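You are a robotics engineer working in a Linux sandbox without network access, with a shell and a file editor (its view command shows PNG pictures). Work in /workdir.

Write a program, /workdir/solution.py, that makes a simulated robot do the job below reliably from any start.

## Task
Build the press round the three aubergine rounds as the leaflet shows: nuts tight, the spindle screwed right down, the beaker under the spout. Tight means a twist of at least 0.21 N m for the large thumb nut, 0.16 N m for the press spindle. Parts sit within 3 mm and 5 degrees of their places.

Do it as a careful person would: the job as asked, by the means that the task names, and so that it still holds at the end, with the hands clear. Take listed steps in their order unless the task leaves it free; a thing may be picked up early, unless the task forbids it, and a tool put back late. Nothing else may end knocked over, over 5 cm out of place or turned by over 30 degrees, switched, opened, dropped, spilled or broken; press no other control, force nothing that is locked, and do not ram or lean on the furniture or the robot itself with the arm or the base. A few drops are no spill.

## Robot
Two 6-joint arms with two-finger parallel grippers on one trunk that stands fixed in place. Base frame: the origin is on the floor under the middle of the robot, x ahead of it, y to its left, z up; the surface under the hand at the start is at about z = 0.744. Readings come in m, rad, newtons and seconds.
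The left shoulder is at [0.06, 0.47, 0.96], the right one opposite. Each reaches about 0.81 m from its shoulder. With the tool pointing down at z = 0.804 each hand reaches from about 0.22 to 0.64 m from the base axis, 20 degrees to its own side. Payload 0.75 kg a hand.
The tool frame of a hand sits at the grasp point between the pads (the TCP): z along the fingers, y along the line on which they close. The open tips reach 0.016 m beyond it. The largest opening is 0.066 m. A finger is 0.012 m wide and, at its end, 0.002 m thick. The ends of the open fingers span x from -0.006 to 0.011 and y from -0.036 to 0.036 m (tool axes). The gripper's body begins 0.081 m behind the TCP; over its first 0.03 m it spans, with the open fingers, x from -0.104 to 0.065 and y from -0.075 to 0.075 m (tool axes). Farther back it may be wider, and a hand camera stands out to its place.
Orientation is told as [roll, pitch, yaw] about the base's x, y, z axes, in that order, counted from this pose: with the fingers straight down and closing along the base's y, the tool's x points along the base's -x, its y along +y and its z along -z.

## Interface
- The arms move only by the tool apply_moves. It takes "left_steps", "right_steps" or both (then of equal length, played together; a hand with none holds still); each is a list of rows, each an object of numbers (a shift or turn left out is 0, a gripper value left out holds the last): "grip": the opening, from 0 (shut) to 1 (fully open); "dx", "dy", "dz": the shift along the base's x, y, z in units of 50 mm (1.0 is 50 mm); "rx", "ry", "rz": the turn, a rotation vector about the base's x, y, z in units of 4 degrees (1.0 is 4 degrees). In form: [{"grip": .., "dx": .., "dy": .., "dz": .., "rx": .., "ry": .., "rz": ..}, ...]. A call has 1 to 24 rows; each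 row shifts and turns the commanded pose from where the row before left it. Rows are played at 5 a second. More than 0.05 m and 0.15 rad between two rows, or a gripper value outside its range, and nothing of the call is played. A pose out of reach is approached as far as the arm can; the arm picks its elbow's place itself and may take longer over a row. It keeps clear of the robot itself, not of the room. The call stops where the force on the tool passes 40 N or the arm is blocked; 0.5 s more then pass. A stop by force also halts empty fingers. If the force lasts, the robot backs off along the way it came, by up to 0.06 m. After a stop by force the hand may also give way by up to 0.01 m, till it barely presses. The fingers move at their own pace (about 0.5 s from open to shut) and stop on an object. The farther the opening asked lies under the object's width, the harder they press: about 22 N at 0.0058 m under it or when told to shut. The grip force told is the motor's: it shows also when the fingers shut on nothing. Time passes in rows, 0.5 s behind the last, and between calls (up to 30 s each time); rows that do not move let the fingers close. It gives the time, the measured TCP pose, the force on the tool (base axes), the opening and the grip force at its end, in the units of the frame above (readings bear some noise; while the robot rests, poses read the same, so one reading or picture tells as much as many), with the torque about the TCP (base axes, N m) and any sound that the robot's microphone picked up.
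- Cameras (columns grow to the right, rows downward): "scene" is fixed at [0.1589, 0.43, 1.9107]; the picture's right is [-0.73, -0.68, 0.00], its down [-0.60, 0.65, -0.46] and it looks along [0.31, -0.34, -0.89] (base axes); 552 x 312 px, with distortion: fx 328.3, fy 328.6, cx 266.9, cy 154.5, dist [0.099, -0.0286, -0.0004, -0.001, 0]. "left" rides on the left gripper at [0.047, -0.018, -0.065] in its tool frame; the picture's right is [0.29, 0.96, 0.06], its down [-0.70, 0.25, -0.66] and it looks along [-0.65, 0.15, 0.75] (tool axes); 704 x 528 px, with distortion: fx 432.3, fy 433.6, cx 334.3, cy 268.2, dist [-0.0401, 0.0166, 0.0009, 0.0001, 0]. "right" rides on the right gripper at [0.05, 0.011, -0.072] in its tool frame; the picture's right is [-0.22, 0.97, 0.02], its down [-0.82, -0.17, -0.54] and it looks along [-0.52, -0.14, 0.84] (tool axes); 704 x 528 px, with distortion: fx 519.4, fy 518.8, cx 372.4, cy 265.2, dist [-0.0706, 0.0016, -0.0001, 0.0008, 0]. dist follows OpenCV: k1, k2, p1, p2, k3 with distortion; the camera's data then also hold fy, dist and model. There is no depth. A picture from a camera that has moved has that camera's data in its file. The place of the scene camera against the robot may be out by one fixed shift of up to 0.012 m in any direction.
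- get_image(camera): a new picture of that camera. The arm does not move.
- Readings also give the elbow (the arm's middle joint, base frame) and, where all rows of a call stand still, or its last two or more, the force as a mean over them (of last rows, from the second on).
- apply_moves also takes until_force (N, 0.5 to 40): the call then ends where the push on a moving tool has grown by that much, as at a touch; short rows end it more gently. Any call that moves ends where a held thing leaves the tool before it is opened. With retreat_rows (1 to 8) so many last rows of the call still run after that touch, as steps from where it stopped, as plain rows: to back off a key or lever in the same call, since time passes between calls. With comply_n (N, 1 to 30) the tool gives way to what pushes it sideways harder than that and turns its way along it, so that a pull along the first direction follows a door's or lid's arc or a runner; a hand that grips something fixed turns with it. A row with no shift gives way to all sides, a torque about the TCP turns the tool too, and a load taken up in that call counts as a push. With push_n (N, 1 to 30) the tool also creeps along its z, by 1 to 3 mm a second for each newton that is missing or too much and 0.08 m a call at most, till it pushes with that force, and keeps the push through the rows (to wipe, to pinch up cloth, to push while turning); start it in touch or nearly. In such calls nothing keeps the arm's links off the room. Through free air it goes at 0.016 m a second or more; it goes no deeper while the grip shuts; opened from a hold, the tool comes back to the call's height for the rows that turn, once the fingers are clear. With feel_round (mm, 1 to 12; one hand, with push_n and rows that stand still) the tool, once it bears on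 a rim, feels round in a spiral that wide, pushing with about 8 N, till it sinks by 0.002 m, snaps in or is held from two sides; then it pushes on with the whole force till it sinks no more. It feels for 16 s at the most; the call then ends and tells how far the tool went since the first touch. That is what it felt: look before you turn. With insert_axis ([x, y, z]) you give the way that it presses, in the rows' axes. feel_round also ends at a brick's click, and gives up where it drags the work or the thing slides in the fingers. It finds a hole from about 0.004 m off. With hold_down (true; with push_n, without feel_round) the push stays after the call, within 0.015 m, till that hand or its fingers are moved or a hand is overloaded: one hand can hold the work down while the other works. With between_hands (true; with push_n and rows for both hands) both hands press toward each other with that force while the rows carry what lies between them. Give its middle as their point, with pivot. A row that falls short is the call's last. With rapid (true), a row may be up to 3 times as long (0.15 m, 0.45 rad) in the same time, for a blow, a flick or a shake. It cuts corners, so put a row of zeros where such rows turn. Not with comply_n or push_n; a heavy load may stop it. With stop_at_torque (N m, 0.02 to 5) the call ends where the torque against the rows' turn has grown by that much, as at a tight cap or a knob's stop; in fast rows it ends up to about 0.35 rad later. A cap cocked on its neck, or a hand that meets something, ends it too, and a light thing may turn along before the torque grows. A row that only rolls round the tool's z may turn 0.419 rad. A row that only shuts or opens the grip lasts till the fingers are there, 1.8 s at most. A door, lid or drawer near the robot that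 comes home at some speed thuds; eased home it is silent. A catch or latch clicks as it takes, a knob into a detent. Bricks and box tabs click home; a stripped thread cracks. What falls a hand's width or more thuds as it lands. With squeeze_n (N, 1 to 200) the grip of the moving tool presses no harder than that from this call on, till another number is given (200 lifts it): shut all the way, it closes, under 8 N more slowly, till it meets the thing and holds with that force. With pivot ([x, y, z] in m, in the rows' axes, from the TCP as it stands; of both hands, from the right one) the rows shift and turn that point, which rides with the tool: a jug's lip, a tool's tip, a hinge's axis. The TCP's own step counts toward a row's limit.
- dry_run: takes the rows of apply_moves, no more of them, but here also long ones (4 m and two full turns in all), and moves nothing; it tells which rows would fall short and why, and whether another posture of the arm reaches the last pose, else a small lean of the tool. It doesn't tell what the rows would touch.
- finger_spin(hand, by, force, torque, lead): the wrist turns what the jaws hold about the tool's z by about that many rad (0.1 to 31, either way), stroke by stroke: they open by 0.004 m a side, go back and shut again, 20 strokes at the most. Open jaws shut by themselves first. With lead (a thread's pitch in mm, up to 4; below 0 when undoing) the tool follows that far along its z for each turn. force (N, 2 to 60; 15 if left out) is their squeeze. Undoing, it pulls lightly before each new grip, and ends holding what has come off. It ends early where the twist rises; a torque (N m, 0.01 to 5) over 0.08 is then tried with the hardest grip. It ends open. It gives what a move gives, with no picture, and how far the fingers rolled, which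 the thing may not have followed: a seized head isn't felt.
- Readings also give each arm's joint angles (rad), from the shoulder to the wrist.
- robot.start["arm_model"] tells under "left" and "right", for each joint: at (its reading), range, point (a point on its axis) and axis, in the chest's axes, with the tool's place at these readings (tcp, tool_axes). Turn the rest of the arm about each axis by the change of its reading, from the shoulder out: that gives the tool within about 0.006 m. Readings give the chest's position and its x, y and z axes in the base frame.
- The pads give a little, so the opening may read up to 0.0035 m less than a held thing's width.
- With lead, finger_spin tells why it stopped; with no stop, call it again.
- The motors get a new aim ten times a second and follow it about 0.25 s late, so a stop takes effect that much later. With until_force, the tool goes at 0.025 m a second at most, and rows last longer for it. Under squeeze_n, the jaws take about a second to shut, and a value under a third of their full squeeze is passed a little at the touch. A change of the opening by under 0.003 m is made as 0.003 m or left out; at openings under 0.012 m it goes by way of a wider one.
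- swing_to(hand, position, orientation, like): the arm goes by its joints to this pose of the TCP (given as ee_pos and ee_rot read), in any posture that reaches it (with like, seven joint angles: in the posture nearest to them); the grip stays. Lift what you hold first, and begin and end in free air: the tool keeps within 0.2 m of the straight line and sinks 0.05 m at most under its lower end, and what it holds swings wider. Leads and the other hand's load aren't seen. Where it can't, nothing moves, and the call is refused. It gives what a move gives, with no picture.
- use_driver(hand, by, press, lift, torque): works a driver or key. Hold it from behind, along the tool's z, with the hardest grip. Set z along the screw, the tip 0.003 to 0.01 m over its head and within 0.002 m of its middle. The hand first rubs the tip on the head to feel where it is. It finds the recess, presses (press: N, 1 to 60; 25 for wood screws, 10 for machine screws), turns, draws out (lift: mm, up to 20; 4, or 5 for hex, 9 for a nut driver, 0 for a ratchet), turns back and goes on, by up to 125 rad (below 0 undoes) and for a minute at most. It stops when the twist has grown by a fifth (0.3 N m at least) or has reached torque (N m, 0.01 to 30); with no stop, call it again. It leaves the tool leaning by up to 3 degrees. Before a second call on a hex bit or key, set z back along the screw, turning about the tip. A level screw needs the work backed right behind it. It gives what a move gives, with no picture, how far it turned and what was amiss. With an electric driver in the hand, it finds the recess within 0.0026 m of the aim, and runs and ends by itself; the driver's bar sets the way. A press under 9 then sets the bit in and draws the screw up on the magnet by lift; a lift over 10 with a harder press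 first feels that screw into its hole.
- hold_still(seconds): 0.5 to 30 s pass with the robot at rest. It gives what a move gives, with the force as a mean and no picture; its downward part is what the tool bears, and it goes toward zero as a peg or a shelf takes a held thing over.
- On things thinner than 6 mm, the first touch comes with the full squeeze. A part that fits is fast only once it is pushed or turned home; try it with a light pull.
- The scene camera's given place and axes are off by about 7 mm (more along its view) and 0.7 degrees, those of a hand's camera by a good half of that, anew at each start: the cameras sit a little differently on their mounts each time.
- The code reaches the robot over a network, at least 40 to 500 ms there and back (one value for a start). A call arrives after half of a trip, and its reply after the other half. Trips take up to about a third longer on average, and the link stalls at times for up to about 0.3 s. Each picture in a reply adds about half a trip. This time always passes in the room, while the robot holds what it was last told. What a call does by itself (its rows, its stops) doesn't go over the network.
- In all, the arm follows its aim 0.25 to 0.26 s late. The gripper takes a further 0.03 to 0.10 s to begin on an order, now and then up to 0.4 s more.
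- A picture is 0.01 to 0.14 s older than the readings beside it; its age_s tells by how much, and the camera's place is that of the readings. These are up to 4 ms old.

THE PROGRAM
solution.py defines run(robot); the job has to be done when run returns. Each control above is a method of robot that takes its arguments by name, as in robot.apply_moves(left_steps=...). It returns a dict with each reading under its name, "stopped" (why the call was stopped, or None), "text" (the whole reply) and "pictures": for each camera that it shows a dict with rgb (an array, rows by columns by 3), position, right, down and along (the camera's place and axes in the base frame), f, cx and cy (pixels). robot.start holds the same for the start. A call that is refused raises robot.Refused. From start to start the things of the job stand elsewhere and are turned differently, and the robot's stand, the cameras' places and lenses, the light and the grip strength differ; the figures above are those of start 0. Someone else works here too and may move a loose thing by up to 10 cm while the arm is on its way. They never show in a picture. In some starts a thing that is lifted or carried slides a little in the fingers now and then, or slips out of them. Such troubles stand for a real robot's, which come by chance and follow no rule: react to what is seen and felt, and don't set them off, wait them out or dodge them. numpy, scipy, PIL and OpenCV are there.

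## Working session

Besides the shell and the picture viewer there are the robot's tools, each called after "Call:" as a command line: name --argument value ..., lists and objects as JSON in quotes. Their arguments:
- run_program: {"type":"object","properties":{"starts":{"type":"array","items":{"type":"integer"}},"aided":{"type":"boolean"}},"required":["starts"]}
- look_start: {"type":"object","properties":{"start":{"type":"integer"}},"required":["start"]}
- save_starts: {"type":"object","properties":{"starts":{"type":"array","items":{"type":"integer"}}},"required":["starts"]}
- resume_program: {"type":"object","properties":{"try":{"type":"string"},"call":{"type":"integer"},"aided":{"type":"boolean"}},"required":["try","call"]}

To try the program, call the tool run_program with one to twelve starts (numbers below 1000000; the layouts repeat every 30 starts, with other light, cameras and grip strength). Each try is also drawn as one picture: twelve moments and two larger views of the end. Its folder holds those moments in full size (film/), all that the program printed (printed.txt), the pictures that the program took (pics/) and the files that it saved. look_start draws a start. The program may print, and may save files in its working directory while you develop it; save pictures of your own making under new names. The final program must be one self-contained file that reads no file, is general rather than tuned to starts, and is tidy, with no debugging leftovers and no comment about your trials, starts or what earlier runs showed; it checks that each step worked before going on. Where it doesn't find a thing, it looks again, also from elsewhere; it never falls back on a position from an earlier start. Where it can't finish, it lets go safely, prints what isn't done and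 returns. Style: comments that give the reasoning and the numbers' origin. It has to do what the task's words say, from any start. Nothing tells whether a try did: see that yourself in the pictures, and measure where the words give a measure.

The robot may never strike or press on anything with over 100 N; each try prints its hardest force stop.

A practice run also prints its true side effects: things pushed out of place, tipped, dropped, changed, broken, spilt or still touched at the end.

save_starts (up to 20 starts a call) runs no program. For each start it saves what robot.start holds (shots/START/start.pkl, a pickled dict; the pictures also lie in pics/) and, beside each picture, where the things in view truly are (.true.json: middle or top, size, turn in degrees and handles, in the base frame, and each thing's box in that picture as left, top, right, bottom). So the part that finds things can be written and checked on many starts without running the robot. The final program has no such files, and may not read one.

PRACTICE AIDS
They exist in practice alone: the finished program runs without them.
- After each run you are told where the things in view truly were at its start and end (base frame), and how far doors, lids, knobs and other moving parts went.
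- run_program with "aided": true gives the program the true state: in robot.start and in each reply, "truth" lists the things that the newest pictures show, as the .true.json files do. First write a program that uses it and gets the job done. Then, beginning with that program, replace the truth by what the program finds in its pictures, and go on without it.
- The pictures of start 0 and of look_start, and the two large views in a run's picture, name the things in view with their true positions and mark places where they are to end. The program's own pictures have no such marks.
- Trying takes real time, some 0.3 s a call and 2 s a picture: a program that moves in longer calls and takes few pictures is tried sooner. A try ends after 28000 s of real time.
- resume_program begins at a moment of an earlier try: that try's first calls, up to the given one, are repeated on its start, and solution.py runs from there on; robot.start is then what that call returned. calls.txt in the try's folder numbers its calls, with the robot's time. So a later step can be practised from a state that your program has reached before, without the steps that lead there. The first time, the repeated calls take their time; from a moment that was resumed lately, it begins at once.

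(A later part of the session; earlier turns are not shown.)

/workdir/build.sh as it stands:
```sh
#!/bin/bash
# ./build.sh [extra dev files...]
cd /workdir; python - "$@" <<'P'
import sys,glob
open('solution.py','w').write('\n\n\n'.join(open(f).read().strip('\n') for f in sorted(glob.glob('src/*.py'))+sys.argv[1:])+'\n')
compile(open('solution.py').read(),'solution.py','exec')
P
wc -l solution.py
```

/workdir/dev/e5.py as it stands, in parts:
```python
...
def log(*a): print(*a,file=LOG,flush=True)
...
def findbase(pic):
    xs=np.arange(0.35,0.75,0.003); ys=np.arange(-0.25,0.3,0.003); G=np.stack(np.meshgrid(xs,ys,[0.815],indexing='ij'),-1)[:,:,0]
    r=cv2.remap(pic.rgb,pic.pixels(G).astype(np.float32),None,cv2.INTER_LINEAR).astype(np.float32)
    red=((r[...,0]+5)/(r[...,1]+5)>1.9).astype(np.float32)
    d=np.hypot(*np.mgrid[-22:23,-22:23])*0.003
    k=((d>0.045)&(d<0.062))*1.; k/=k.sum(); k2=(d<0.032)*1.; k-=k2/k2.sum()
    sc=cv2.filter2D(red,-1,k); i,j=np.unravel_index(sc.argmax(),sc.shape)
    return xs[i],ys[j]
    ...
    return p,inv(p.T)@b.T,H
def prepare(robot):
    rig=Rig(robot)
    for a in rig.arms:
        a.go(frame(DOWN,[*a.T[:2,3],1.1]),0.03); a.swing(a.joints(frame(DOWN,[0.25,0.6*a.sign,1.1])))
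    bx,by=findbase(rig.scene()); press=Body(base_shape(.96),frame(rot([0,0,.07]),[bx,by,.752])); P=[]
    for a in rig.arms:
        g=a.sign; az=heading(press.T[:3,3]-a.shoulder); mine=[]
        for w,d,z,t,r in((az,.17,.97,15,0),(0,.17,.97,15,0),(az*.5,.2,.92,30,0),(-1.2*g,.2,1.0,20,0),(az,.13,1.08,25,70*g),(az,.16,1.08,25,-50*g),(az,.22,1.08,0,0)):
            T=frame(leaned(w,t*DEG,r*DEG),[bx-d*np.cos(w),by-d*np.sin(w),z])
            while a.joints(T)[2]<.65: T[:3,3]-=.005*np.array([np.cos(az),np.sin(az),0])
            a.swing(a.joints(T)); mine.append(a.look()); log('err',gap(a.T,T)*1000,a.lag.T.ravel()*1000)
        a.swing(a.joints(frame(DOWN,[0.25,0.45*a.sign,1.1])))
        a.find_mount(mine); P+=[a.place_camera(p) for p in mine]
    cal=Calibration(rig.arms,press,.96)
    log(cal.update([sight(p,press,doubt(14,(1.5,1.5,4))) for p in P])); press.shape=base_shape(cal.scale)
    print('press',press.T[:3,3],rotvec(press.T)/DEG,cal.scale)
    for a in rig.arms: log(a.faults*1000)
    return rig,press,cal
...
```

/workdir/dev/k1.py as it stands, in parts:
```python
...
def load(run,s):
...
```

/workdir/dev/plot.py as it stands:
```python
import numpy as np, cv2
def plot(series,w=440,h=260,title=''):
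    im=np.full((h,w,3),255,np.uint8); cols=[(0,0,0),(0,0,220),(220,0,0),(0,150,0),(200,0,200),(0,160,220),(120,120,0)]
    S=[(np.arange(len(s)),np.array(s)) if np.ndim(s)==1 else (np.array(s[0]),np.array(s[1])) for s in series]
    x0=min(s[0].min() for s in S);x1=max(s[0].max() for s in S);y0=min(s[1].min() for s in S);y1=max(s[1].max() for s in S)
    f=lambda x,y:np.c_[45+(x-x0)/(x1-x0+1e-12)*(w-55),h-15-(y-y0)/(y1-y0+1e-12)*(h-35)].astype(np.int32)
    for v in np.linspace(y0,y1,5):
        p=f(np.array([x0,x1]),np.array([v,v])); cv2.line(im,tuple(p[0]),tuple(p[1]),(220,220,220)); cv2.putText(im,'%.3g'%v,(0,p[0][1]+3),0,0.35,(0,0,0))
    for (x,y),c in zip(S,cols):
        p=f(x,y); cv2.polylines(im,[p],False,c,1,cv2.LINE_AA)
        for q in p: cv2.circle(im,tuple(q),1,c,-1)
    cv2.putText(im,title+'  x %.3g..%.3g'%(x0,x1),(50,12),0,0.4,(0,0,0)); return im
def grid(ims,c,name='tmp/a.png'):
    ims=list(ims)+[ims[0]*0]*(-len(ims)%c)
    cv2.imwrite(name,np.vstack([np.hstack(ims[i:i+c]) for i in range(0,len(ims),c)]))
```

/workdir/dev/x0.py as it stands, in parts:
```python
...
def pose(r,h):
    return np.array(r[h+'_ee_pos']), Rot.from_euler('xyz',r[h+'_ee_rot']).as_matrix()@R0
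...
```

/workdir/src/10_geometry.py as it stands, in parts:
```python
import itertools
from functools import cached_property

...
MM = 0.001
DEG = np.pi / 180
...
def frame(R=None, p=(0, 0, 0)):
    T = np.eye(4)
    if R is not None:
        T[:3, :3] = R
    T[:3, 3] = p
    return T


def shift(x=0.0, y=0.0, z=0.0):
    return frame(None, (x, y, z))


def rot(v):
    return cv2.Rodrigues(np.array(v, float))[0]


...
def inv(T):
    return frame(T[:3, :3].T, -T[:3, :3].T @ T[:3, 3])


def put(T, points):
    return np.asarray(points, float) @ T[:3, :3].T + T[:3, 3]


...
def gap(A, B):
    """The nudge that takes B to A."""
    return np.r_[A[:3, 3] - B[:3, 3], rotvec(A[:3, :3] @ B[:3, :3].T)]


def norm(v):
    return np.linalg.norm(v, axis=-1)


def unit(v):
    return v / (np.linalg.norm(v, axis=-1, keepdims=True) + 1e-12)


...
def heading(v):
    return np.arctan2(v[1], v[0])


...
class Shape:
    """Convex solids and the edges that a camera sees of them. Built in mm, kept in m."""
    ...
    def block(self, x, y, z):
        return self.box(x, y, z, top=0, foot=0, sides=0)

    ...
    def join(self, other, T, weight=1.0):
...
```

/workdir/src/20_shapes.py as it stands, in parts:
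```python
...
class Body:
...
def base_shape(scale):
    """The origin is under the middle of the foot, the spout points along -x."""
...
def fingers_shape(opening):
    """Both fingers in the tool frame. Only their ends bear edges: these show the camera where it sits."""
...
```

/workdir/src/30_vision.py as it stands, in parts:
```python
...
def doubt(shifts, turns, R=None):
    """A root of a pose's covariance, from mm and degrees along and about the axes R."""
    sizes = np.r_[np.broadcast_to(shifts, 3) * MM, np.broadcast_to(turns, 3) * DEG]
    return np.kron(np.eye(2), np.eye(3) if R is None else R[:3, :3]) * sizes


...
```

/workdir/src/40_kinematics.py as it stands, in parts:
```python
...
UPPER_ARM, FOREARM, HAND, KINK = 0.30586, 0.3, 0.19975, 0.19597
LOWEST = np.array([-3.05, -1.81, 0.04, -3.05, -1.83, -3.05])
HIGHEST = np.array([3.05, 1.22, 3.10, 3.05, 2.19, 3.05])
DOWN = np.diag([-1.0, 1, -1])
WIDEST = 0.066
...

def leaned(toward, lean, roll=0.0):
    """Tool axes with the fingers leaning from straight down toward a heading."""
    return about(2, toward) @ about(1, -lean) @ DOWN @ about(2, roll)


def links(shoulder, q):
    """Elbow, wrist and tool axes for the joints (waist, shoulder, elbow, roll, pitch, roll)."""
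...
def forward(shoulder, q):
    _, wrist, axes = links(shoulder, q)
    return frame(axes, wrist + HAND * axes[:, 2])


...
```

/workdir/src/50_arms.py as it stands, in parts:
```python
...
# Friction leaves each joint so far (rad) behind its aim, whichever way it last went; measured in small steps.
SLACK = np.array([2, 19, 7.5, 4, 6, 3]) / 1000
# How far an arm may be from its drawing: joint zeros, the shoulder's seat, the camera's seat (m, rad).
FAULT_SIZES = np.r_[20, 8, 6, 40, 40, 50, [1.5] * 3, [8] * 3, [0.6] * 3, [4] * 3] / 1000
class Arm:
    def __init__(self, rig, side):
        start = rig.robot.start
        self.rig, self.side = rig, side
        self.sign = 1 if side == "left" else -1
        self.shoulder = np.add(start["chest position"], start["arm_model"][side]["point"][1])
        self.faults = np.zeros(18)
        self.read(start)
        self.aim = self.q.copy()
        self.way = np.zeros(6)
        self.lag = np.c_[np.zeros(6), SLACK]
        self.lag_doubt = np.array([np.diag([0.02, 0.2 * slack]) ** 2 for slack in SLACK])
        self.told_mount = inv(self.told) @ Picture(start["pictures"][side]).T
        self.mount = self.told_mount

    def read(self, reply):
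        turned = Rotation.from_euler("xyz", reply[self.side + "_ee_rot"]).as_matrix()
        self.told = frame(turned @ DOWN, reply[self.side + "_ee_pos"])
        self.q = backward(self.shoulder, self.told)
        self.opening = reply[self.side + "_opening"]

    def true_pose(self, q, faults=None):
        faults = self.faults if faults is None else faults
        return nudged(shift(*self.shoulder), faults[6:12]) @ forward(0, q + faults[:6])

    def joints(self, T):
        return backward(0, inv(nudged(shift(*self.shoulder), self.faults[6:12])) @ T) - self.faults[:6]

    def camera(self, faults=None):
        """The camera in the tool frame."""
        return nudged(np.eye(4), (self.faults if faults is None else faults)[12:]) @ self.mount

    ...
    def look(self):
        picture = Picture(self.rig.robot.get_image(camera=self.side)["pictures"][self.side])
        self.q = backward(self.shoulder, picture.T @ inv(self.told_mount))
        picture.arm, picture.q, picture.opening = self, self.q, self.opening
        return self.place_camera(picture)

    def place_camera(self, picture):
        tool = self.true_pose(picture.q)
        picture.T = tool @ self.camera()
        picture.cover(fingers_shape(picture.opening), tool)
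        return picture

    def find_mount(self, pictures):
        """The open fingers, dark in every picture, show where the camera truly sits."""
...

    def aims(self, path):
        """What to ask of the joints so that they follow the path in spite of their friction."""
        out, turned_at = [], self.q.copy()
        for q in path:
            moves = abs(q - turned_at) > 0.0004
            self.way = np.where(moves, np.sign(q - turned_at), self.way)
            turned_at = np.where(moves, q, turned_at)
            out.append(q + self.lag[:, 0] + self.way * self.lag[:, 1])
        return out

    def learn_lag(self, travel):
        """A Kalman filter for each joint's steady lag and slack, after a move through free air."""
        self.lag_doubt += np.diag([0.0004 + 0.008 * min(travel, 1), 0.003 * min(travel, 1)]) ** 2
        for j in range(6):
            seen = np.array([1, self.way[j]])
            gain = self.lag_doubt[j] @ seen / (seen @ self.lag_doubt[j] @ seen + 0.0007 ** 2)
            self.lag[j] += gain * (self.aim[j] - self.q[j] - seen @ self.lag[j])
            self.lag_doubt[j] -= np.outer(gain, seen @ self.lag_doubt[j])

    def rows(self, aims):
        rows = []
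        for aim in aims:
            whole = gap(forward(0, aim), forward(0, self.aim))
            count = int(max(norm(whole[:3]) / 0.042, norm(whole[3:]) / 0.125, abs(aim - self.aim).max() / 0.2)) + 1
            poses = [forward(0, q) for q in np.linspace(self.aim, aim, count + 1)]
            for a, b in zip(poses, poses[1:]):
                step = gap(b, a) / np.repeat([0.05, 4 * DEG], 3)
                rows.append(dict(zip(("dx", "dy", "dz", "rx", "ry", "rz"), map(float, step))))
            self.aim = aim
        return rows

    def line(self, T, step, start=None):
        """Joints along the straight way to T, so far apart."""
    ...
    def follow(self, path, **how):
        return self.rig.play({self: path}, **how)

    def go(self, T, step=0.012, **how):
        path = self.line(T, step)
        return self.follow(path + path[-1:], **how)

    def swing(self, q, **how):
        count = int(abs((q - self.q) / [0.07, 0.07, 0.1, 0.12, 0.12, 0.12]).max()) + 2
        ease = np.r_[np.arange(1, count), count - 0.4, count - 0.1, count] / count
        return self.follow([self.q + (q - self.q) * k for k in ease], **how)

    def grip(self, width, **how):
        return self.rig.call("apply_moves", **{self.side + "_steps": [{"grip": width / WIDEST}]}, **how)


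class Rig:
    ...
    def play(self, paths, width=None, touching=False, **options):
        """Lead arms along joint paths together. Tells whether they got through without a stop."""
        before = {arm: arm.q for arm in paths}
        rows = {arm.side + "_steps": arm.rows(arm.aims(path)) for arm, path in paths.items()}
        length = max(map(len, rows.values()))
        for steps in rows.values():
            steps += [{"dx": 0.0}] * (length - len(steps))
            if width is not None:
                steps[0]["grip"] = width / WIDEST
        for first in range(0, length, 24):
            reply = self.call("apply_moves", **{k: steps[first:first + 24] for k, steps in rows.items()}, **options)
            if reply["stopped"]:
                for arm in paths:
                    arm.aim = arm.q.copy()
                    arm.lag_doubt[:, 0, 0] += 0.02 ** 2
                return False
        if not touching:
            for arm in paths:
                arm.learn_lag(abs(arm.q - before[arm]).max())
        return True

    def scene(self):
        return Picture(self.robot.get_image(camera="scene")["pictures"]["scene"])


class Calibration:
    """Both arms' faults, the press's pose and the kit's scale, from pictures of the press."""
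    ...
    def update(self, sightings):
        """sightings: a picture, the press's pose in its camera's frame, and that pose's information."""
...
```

View /workdir/tmp/a.png

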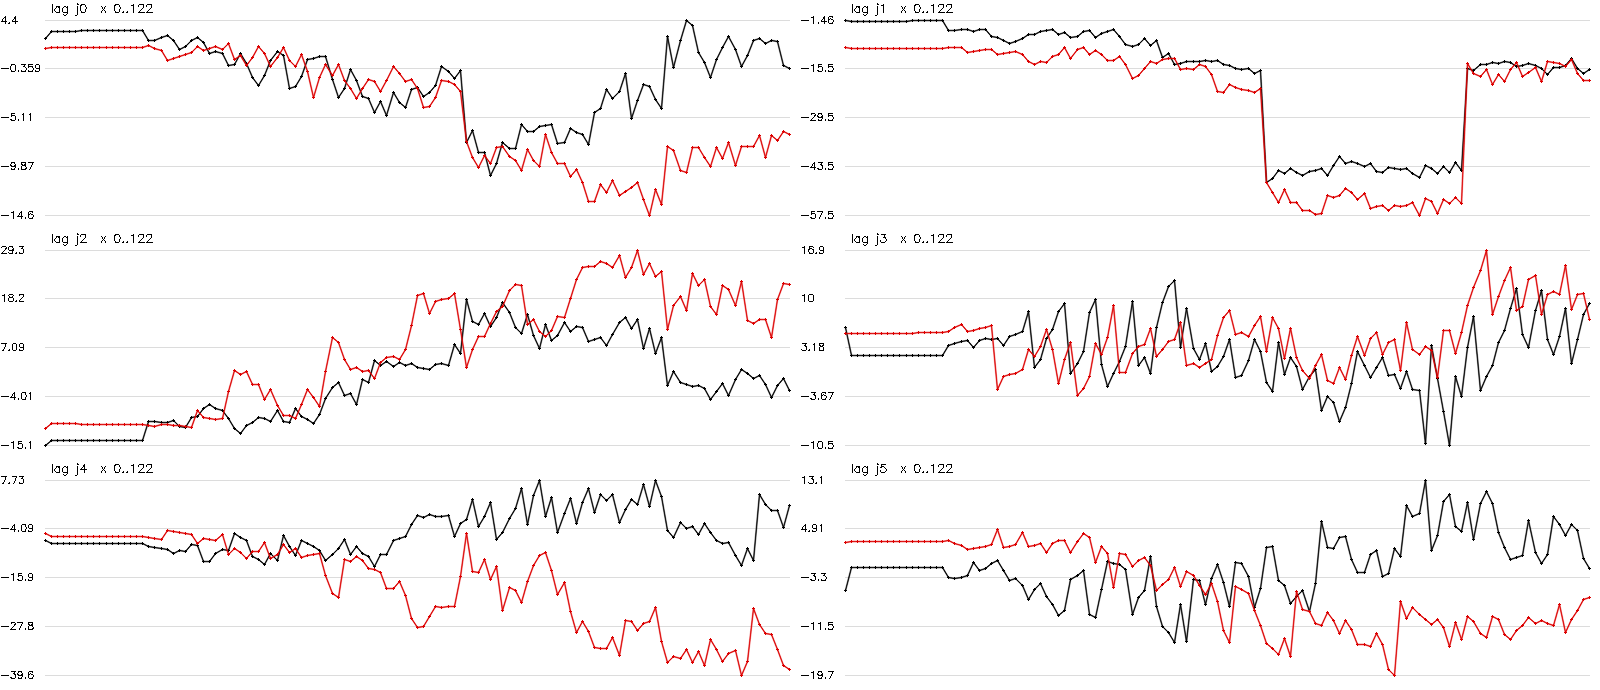

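```bash
cd /workdir; cat > dev/s2.py <<'E'
exec(open('dev/d.py').read()); exec(open('dev/plot.py').read())
D=pickle.load(open(sys.argv[1],'rb'))
A=np.array([d[1] for d in D]);Q=np.array([d[2] for d in D]); tags=np.array([d[0] for d in D])
G=np.array([[gap(forward(0,q),forward(0,a)) for a,q in zip(aa,qq)] for aa,qq in zip(A,Q)])*1000
np.set_printoptions(precision=2)
for i in list(range(17,37))+list(range(57,65)): print(tags[i],gap(forward(0,A[i,0]),forward(0,A[i-1,0]))*1000,gap(forward(0,Q[i,0]),forward(0,Q[i-1,0]))*1000,D[i][4][0])
k=np.r_[30:69,71:102,104:122]; d=np.diff(G,axis=0)
print(d[k-1].std(0)); print((d[k-1][1:]*d[k-1][:-1]).mean(0)/d[k-1].var(0)); print(d[k-1].mean(0))
grid([plot([G[:,0,j],G[:,1,j]],700,200,f'err {j}') for j in range(6)],2)
E
python dev/s2.py runs/013_start2/steps.pkl
```

```text
0.2 [ 0.15  0.01 -0.01  0.04 -0.34 -0.06] [ 1.1  -0.6   0.1  -0.82 -0.57  0.  ] [-8.7, 8.6, -0.2]
0.2 [ 0.15  0.01 -0.01  0.04 -0.34 -0.06] [ 0.1  0.   0.  -0.  -0.   0. ] [-9.0, 8.7, -0.4]
0.2 [ 0.15  0.01 -0.01  0.04 -0.34 -0.06] [0. 0. 0. 0. 0. 0.] [-8.9, 9.5, -0.9]
0.2 [ 0.15  0.01 -0.01  0.04 -0.34 -0.06] [0. 0. 0. 0. 0. 0.] [-9.1, 9.9, -0.2]
0.2 [ 0.15  0.01 -0.01  0.04 -0.34 -0.06] [ 0.4   0.3  -0.3   0.82  0.57  2.  ] [-7.8, 9.9, -0.7]
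0.2 [ 0.15  0.01 -0.01  0.04 -0.34 -0.06] [ 0.2  0.4 -0.2 -0.  -0.  -0. ] [-8.4, 9.4, 0.4]
0.2 [ 0.15  0.01 -0.01  0.04 -0.34 -0.06] [0. 0. 0. 0. 0. 0.] [-8.5, 8.9, -1.5]
0.2 [ 0.15  0.01 -0.01  0.04 -0.34 -0.06] [ 0.5  -0.9  -0.1  -1.64 -1.14 -0.  ] [-9.5, 9.8, -0.6]
0.2 [ 0.15  0.01 -0.01  0.04 -0.34 -0.06] [ 0.  -0.1  0.  -0.  -0.  -0. ] [-8.3, 9.4, -1.0]
0.2 [ 0.15  0.01 -0.01  0.04 -0.34 -0.06] [ 0.4   0.4  -0.2   3.46  0.28 -1.01] [-8.8, 9.9, -0.4]
0.2 [ 0.15  0.01 -0.01  0.04 -0.34 -0.06] [ 0.6  0.1 -0.2 -0.  -0.  -0. ] [-8.9, 9.7, -0.9]
0.2 [ 0.15  0.01 -0.01  0.04 -0.34 -0.06] [ 0.1  -0.2   0.2  -1.65 -1.14  0.  ] [-5.1, 5.7, 0.2]
1x1 [ 0.76  0.07 -0.03  0.18 -1.69 -0.32] [ 0.8   0.1   0.3  -0.66 -2.56 -1.01] [-7.0, 6.3, 0.8]
1x1 [ 0.76  0.07 -0.03  0.18 -1.69 -0.32] [ 0.6  0.7 -0.1  0.   0.   0. ] [-8.0, 8.1, -0.2]
1x1 [ 0.76  0.07 -0.03  0.19 -1.69 -0.32] [ 1.4   0.5  -0.5   2.74 -7.58 -2.52] [-8.4, 8.3, 0.3]
1x1 [ 0.76  0.07 -0.03  0.19 -1.69 -0.32] [0. 0. 0. 0. 0. 0.] [-6.4, 7.6, 0.6]
1x1 [ 0.76  0.07 -0.03  0.19 -1.69 -0.32] [ 1.1  -0.1   0.6  -1.66 -1.12 -0.  ] [-9.1, 8.3, 0.0]
1x1 [ 0.76  0.07 -0.03  0.19 -1.69 -0.32] [0.9  0.8  0.   2.14 0.4  0.5 ] [-7.9, 8.4, 0.6]
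1x1 [ 0.76  0.07 -0.03  0.2  -1.69 -0.32] [ 1.   0.  -0.4  0.   0.   0. ] [-8.1, 9.5, 0.2]
1x1 [ 0.76  0.08 -0.03  0.2  -1.69 -0.32] [ 0.1 -0.1 -0.  -0.  -0.  -0. ] [-9.3, 9.3, -0.5]
j0 [ 0.78  0.73  0.    0.   -0.    2.  ] [ 0.5   0.1   0.1  -2.53 -1.62  6.  ] [-3.0, 2.5, 2.1]
j0 [ 0.77  0.73  0.    0.   -0.    2.  ] [ 1.5   0.9   0.3   0.09 -1.98  2.04] [-6.3, 6.0, 0.8]
j0 [0.77 0.73 0.   0.   0.   2.  ] [ 0.7  0.8  0.  -0.  -0.   0. ] [-6.2, 5.4, 1.1]
j0 [ 0.77  0.73  0.   -0.   -0.    2.  ] [ 0.8  -0.1   0.3  -1.59 -3.06  2.04] [-1.6, 0.7, 3.1]
j0 [ 0.77  0.73  0.   -0.   -0.    2.  ] [ 0.7   0.5   0.1  -2.61  0.34  3.95] [-4.5, 3.2, 1.1]
j0 [0.77 0.73 0.   0.   0.   2.  ] [ 0.9   1.1  -0.8   1.67  1.1   1.  ] [-9.6, 8.5, -0.9]
j0 [ 0.77  0.74  0.    0.   -0.    2.  ] [ 0.4  0.4 -0.1 -0.   0.  -1. ] [-8.4, 8.2, -0.3]
j0 [ 0.77  0.74  0.   -0.   -0.    2.  ] [ 1.1   0.7  -0.1   0.47 -0.71  5.52] [-9.3, 10.5, -1.8]
[[0.66 0.62 0.57 2.95 3.62 1.87]
 [0.63 0.64 0.81 2.76 3.51 1.9 ]]
[[-0.35 -0.34 -0.2  -0.32 -0.44 -0.36]
 [-0.31 -0.39 -0.37 -0.29 -0.4  -0.32]]
[[ 0.03 -0.04  0.02 -0.04 -0.13 -0.03]
 [ 0.05  0.05  0.08  0.05  0.02 -0.03]]
```

View /workdir/tmp/a.png

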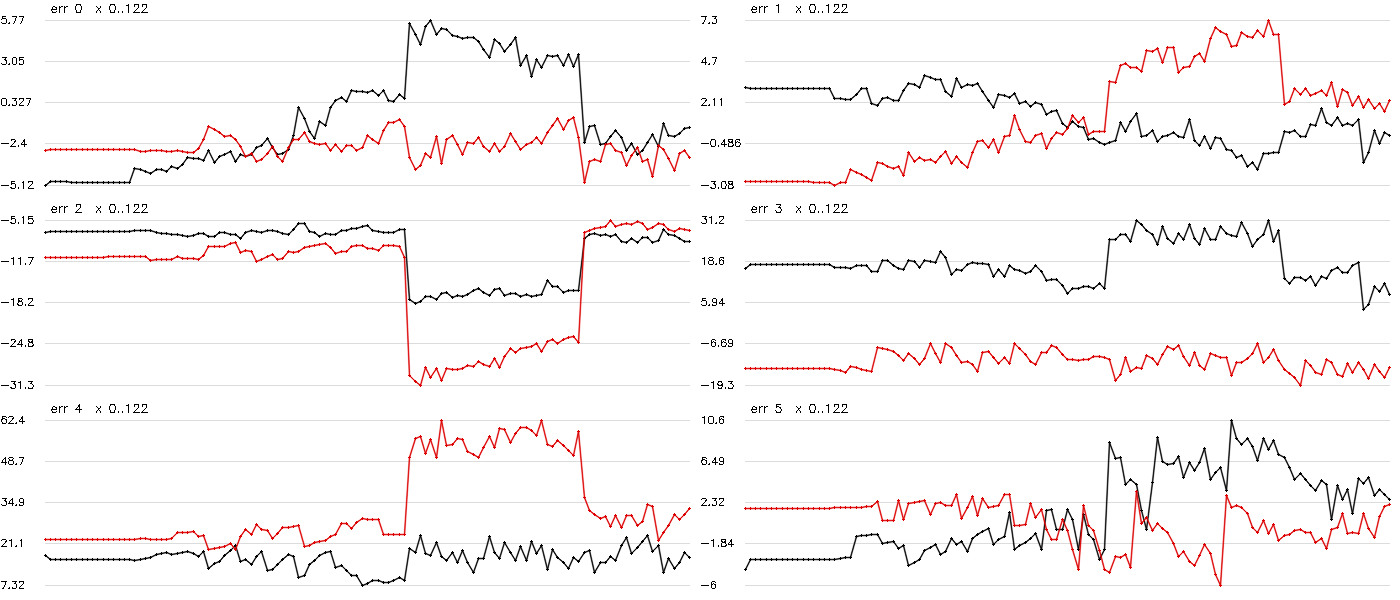

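```bash
cd /workdir
python - <<'E'
s=open('src/50_arms.py').read()
s=s.replace('''SLACK = np.array([2, 19, 7.5, 4, 6, 3]) / 1000
''','''SLACK = np.array([2, 17, 7.5, 3.5, 5.5, 3]) / 1000
SAG = np.array([0, -22, -6, 0, -2, 0]) / 1000
''')
s=s.replace('''        self.lag = np.c_[np.zeros(6), SLACK]
        self.lag_doubt = np.array([np.diag([0.02, 0.2 * slack]) ** 2 for slack in SLACK])
''','''        self.sag, self.slack = SAG.copy(), SLACK.copy()
        self.lag_doubt = np.diag(np.r_[[0.006] * 3, [0.015] * 3, 0.3 * SLACK, 0.2 * SLACK] ** 2)
        self.load = np.zeros((0, 3))
''')
a=s.index('    def aims(self'); b=s.index('    def rows(self')
s=s[:a]+'''    def aims(self, path):
        """What to ask of the joints so that they follow the path in spite of their friction."""
        # A joint with next to nothing to do is left in the middle of its slack, where nothing stirs it.
        busy = abs(np.array(path) - self.q).max(0) > np.array([0.5, 0.6, 1, 2, 1.5, 2]) / 1000
        out, last, self.way = [], self.q, np.zeros(6)
        for q in path:
            moves = busy & (abs(q - last) > 0.0004)
            self.way = np.where(moves, np.sign(q - last), self.way)
            last = np.where(moves, q, last)
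            out.append(q + self.sag + self.way * self.slack)
        return out

    def learn_lag(self, travel):
        """A Kalman filter for the commanded pose, the sag and the slack, after a move through free air.

        Each call lands some 0.5 mm off at random, and leaves the commanded pose 0.3 mm further astray.
        """
        here = forward(0, self.q)
        to_joints = np.linalg.pinv(np.array([gap(forward(0, self.q + 1e-6 * d), here) for d in np.eye(6)]).T / 1e-6)
        travel = min(travel, 1)
        self.lag_doubt += np.diag(np.r_[[0.0003] * 3, [0.0005] * 3, 0.4 * travel * SLACK, 0.15 * travel * SLACK] ** 2)
        seen = np.c_[-to_joints, np.eye(6), np.diag(self.way)]
        scatter = to_joints @ doubt(0.45, 0.14)
        noise = scatter @ scatter.T + np.diag((0.0005 + self.slack * (self.way == 0)) ** 2)
        gain = self.lag_doubt @ seen.T @ np.linalg.inv(seen @ self.lag_doubt @ seen.T + noise)
        change = gain @ (self.aim - self.q - self.sag - self.way * self.slack)
        self.lag_doubt -= gain @ seen @ self.lag_doubt
        self.aim = self.aim + to_joints @ change[:6]
        self.sag += change[6:12]
        self.slack = np.clip(self.slack + change[12:], 0.4 * SLACK, 1.8 * SLACK)

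'''+s[b:]
s=s.replace("arm.lag_doubt[:, 0, 0] += 0.02 ** 2","arm.lag_doubt[:6, :6] += doubt(4, 0.6) ** 2")
a=s.index('    def swing(self'); b=s.index('    def grip(self')
s=s[:a]+s[b:]
open('src/50_arms.py','w').write(s)

s=open('src/40_kinematics.py').read()
s=s.replace('''    _, wrist, axes = links(shoulder, q)
    return frame(axes, wrist + HAND * axes[:, 2])''','''    _, wrist, axes = links(shoulder, q)
    return frames(axes, wrist + HAND * axes[..., 2])''')
s=s.replace('''def leaned(''','''def frames(R, p):
    T = np.zeros((*np.broadcast_shapes(R.shape[:-2], np.shape(p)[:-1]), 4, 4))
    T[..., :3, :3], T[..., :3, 3], T[..., 3, 3] = R, p, 1
    return T


def leaned(''')
s=s.replace('''LOWEST = np.array([-3.05, -1.81, 0.04, -3.05, -1.83, -3.05])
HIGHEST = np.array([3.05, 1.22, 3.10, 3.05, 2.19, 3.05])''','''# The joints are kept off their stops, off a straight elbow and off a straight wrist.
LOWEST = np.array([-1.45, -0.7, 0.48, -1.7, 0.25, -2.95])
HIGHEST = np.array([1.45, 1.19, 2.3, 1.7, 2.1, 2.95])''')
s+='''

def leeway(q):
    """How far (rad) the joints are from their limits; below 0 the pose can't be held."""
    return np.minimum(q - LOWEST, HIGHEST - q).min(-1)
'''
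open('src/40_kinematics.py','w').write(s)
E
cat > src/60_room.py <<'E'
# ---------------------------------------------------------------- keeping clear

def skin(corners, step):
    """Points all over the solid between two polygons, about step apart."""
    low, high = np.split(np.asarray(corners, float), 2)

    def between(a, b):
        return np.linspace(a, b, int(np.max(norm(b - a)) / step) + 2)

    walls = [between(*(between(ring[i - 1], ring[i])[np.linspace(0, 1, n) @ [0] * 0] for ring in (low, high)))
             for i, n in ()]
    rings = between(low, high)
    walls = [between(rings[:, i - 1], rings[:, i]) for i in range(len(low))]
    half = len(low) // 2
    ends = [between(*between(ring[[0, -1]], ring[[half - 1, half]]).transpose(1, 0, 2)) for ring in (low, high)]
    return np.concatenate([points.reshape(-1, 3) for points in walls + ends])
E
python - <<'E'
s='''# ---------------------------------------------------------------- keeping clear

def skin(shape, step):
    """Points all over the shape's solids, about step apart."""
    def between(a, b):
        return np.linspace(a, b, int(norm(b - a).max() / step * 1.5) + 2)

    points = []
    for corners in shape.corners:
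        low, high = np.split(corners, 2)
        for rings in (between(low, high), between(low, low.mean(0)), between(high, high.mean(0))):
            points.append(between(rings, np.roll(rings, 1, 1)).reshape(-1, 3))
    points = np.concatenate(shape.corners + points)
    return points[np.unique(np.round(points / step), axis=0, return_index=True)[1]]


@cache
def hand_points(opening_mm):
    """The hand's surface in the tool frame, closer where it is slim. Its body was measured in pictures."""
    fingers, tips = fingers_shape(opening_mm * MM), Shape()
    tips.corners = fingers.corners[::3]
    body = Shape().block((-30, 32), (-77, 77), (-100, -68)).block((-107, -20), (-25, 25), (-138, -90))
    body.block((28, 70), (-32, 32), (-95, -52)).block((-32, 36), (-36, 36), (-225, -100))
    return np.concatenate(tips.corners + [skin(tips, 5 * MM), skin(fingers, 11 * MM), skin(body, 17 * MM)])


class Heights:
    """A map of how high things reach. A pose that clears it can also be come to from straight above."""
    CELL, CORNER, SIZE = 1.5 * MM, np.array([0.0, -0.9]), (680, 1220)
    MARGINS = (0, 1.5, 3, 6, 12)        # mm

    def __init__(self, bodies, ground):
        self.map = np.full(self.SIZE, ground, np.float32)
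        for body in bodies:
            placed = Shape().join(body.shape, body.T, 0)
            for planes, corners in zip(placed.solids, placed.corners):
                self.stamp(planes, corners)

    def cells(self, points):
        index = ((points[..., :2] - self.CORNER) / self.CELL + 0.5).astype(np.int32)
        return tuple(np.clip(index[..., k], 0, self.SIZE[k] - 1) for k in (0, 1))

    def stamp(self, planes, corners):
        patch = tuple(slice(index.min(), index.max() + 1) for index in self.cells(corners))
        xy = np.moveaxis(np.mgrid[patch], 0, -1) * self.CELL + self.CORNER
        up = planes[:, 2] >= 0
        z = (planes[:, 3] + 0.3 * MM - xy @ planes[:, :2].T) / (planes[:, 2] + np.where(up, 1e-6, -1e-6))
        top = z[..., up].min(-1)
        self.map[patch] = np.maximum(self.map[patch], top * (top > z[..., ~up].max(-1)))

    @cached_property
    def grown(self):
        sizes = [2 * round(margin * MM / self.CELL) + 1 for margin in self.MARGINS]
        return np.dstack([cv2.dilate(self.map, cv2.getStructuringElement(cv2.MORPH_ELLIPSE, (size, size))) + margin * MM
                          for size, margin in zip(sizes, self.MARGINS)])

    def clearance(self, poses, points):
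        """For each pose, the widest margin (mm) that the points keep; -1 where they touch."""
        kept = np.zeros(len(poses), int)
        for first in range(0, len(poses), 200):
            T = poses[first:first + 200]
            P = points @ T[:, :3, :3].transpose(0, 2, 1) + T[:, None, :3, 3]
            kept[first:first + 200] = (self.grown[self.cells(P)] < P[..., 2:]).all(1).sum(1)
        return np.array([-1, *self.MARGINS])[kept]


def sweep(a, b):
    """Joints from a to b at the pace of a brisk move, a left out."""
    count = int(abs((b - a) / [0.06, 0.06, 0.09, 0.11, 0.11, 0.12]).max()) + 1
    return np.linspace(a, b, count + 1)[1:]


def raised(arm, q, height):
    """The same tool axes with the TCP at least so high, drawn in as far as the reach asks."""
    T = arm.true_pose(q)
    T[2, 3] = max(T[2, 3], height)
    inward = unit((arm.shoulder - T[:3, 3] + HAND * T[:3, 2]) * [1, 1, 0])
    options = arm.joints(frames(T[:3, :3], T[:3, 3] + np.outer(np.arange(0, 0.3, 0.005), inward)))
    return options[np.argmax(leeway(options) >= min(leeway(q), 0.05) - 1e-6)]


def route(arm, goal, heights):
    """A clear path of joints to the goal: straight if it can be, else up, over and down."""
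    points = np.r_[hand_points(round(arm.opening / MM)), arm.load]
    ends = arm.true_pose(np.array([arm.q, goal]))[:, :3, 3]
    best = None
    for lift in (0, 0.04, 0.08, 0.13, 0.19, 0.26, 0.34):
        height = min(ends[:, 2].min() + lift, 1.13)
        stops = [arm.q, *[raised(arm, arm.q, z) for z in ((ends[0, 2] + height) / 2, height)],
                 *[raised(arm, goal, z) for z in (height, (ends[1, 2] + height) / 2)], goal]
        path = np.concatenate([[arm.q]] + [sweep(a, b) for a, b in zip(stops, stops[1:]) if abs(a - b).max() > 1e-5])
        fine = np.linspace(path[:-1], path[1:], 3, endpoint=False).reshape(-1, 6)
        poses = arm.true_pose(fine)
        # Near its ends the way may be as tight as they are; in between the arm cuts corners and needs room.
        needed = np.minimum(12, norm(poses[:, None, :3, 3] - ends).min(1) / (5 * MM) - 2)
        cramped = np.maximum(needed - heights.clearance(shift(z=-4 * MM) @ poses, points), 0).sum()
        if best is None or cramped < best[0]:
            best = cramped, path
        if cramped == 0:
            break
    path = np.r_[best[1], [goal]]
    return [*path[1:-2], *(goal + (path[-3:][0] - goal) * k for k in (0.4, 0.1, 0, 0))]


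def viewpoints(arm, target, distance, heights):
    """Clear poses from which the target shows just past the fingertips, and their lines of sight."""
    eye = arm.camera()[:3, 3]
    sight = unit(np.array([0.016, 0, 0.016]) - eye)
    ahead = heading(target - arm.shoulder)
    toward, lean, roll, far = (grid.ravel() for grid in np.meshgrid(
        ahead + np.arange(-60, 61, 30) * DEG, np.arange(-20, 61, 10) * DEG, np.arange(-160, 161, 40) * DEG,
        distance * np.array([1, 1.2, 1.45])))
    R = leaned(toward, lean, roll)
    poses = frames(R, target - R @ eye - far[:, None] * (R @ sight))
    poses = poses[leeway(arm.joints(poses)) > 0.08]
    poses = poses[heights.clearance(shift(z=-10 * MM) @ poses, hand_points(round(WIDEST / MM))) >= 12]
    return poses, target - (poses @ np.r_[eye, 1])[:, :3]
'''
open('/workdir/src/60_room.py','w').write(s)
s=open('/workdir/dev/e5.py').read()
s=s[:s.index('def prepare')]+'''
REC=[]; PICS=[]
_l=Arm.learn_lag
def ll(s,t): REC.append((s.side,s.aim.copy(),s.q.copy(),s.way.copy(),t,s.sag.copy(),s.slack.copy())); _l(s,t)
Arm.learn_lag=ll
def dump(rig,press,cal,P):
    out=[]
    for p in P: out.append(dict(side=p.arm.side,q=p.q,opening=p.opening,T=p.arm.place_camera(p).T,tool=p.arm.true_pose(p.q),focal=p.focal,centre=p.centre,dist=p.dist,png=cv2.imencode('.png',p.rgb)[1]))
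    pickle.dump(dict(pics=out,press=press.T,scale=cal.scale,faults=[a.faults for a in rig.arms],mount=[a.mount for a in rig.arms],rec=REC),open('survey.pkl','wb'))
def run(robot):
    rig=Rig(robot); H=Heights([],1.0)
    def move(a,T): a.follow(route(a,a.joints(T),H)); log('err',gap(a.T,T)*1000)
    def home(a): move(a,frame(DOWN,[0.27,0.55*a.sign,1.08]))
    for a in rig.arms:
        a.go(frame(DOWN,[*a.T[:2,3],1.08]),0.03); home(a)
    bx,by=findbase(rig.scene()); press=Body(base_shape(.96),frame(rot([0,0,.07]),[bx,by,.752])); P=[]
    H=Heights([Body(Shape().block((-40,40),(-125,125),(0,245)).block((190,300),(-280,280),(0,330)),press.T)],.87)
    for a in rig.arms:
        g=a.sign; az=heading(press.T[:3,3]-a.shoulder); mine=[]
        for w,d,z,t,r in((az,.22,1.08,0,0),(az,.17,.97,15,0),(0,.17,.97,15,0),(az*.5,.2,.93,30,0),(-1.2*g,.2,1.0,20,0),(az,.13,1.08,25,70*g),(az,.16,1.08,25,-50*g)):
            T=frame(leaned(w,t*DEG,r*DEG),[bx-d*np.cos(w),by-d*np.sin(w),z])
            while a.joints(T)[2]<.65: T[:3,3]-=.005*np.array([np.cos(az),np.sin(az),0])
            move(a,T); mine.append(a.look())
        home(a); a.find_mount(mine); P+=[a.place_camera(p) for p in mine]
    cal=Calibration(rig.arms,press,.96)
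    log(cal.update([sight(p,press,doubt(14,(2,2,4))) for p in P])); press.shape=base_shape(cal.scale)
    for a in rig.arms:
        log(a.faults*1000)
        for x,y in((-.09,.2),(-.09,.42),(.05,.42),(.18,.42),(.18,.2),(.05,.2)):
            T,s=viewpoints(a,put(press.T,[x,y*a.sign,0]),.3,H)
            cost=unit(s)[:,2]*3+norm(s)*3+.12*abs(a.joints(T)-a.q).max(1)
            if len(T): move(a,T[cost.argmin()]); P.append(a.look())
        home(a)
    rig.scene()
    dump(rig,press,cal,P)
'''
open('/workdir/dev/e8.py','w').write(s)
E
sed -i 's/from functools import cached_property/from functools import cache, cached_property/' src/10_geometry.py
./build.sh dev/e8.py; python - <<'E'
exec(open('dev/d.py').read())
class R: start=pickle.load(open('shots/2/start.pkl','rb'))
rig=Rig(R); a=rig.left; t=time.time(); print(len(hand_points(66)))
H=Heights([Body(base_shape(1),shift(.56,.06,.75))],.74); H.grown; print(time.time()-t)
T,s=viewpoints(a,np.array([.7,.3,.75]),.3,H); print(len(T),time.time()-t)
p=route(a,a.joints(T[0]),H); print(len(p),time.time()-t, gap(a.true_pose(p[-1]),T[0])); print(len(route(a,a.q,H)))
E
```

```text
923 solution.py
699
0.03678464889526367
352 0.05093026161193848
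16 0.05320382118225098 [ 0.  0.  0. -0. -0.  0.]
4
```

```bash
cd /workdir && ls && wc -l src/* dev/* && cat build.sh
```

```text
build.sh
dev
pics
runs
shots
solution.py
src
start0
tile.py
tmp
  211 src/10_geometry.py
   46 src/20_shapes.py
  211 src/30_vision.py
   60 src/40_kinematics.py
  214 src/50_arms.py
  117 src/60_room.py
   62 dev/d.py
   33 dev/e1.py
   39 dev/e2.py
   22 dev/e3.py
   42 dev/e4.py
   60 dev/e5.py
   72 dev/e6.py
   26 dev/e7.py
   52 dev/e8.py
   28 dev/f1.py
   37 dev/k1.py
   34 dev/k2.py
   30 dev/k3.py
   27 dev/m1.py
   49 dev/m2.py
   15 dev/plot.py
    6 dev/s1.py
    9 dev/s2.py
  155 dev/v0.py
   52 dev/x0.py
 1709 total
#!/bin/bash
# ./build.sh [extra dev files...]
cd /workdir; python - "$@" <<'P'
import sys,glob
open('solution.py','w').write('\n\n\n'.join(open(f).read().strip('\n') for f in sorted(glob.glob('src/*.py'))+sys.argv[1:])+'\n')
compile(open('solution.py').read(),'solution.py','exec')
P
wc -l solution.py
```

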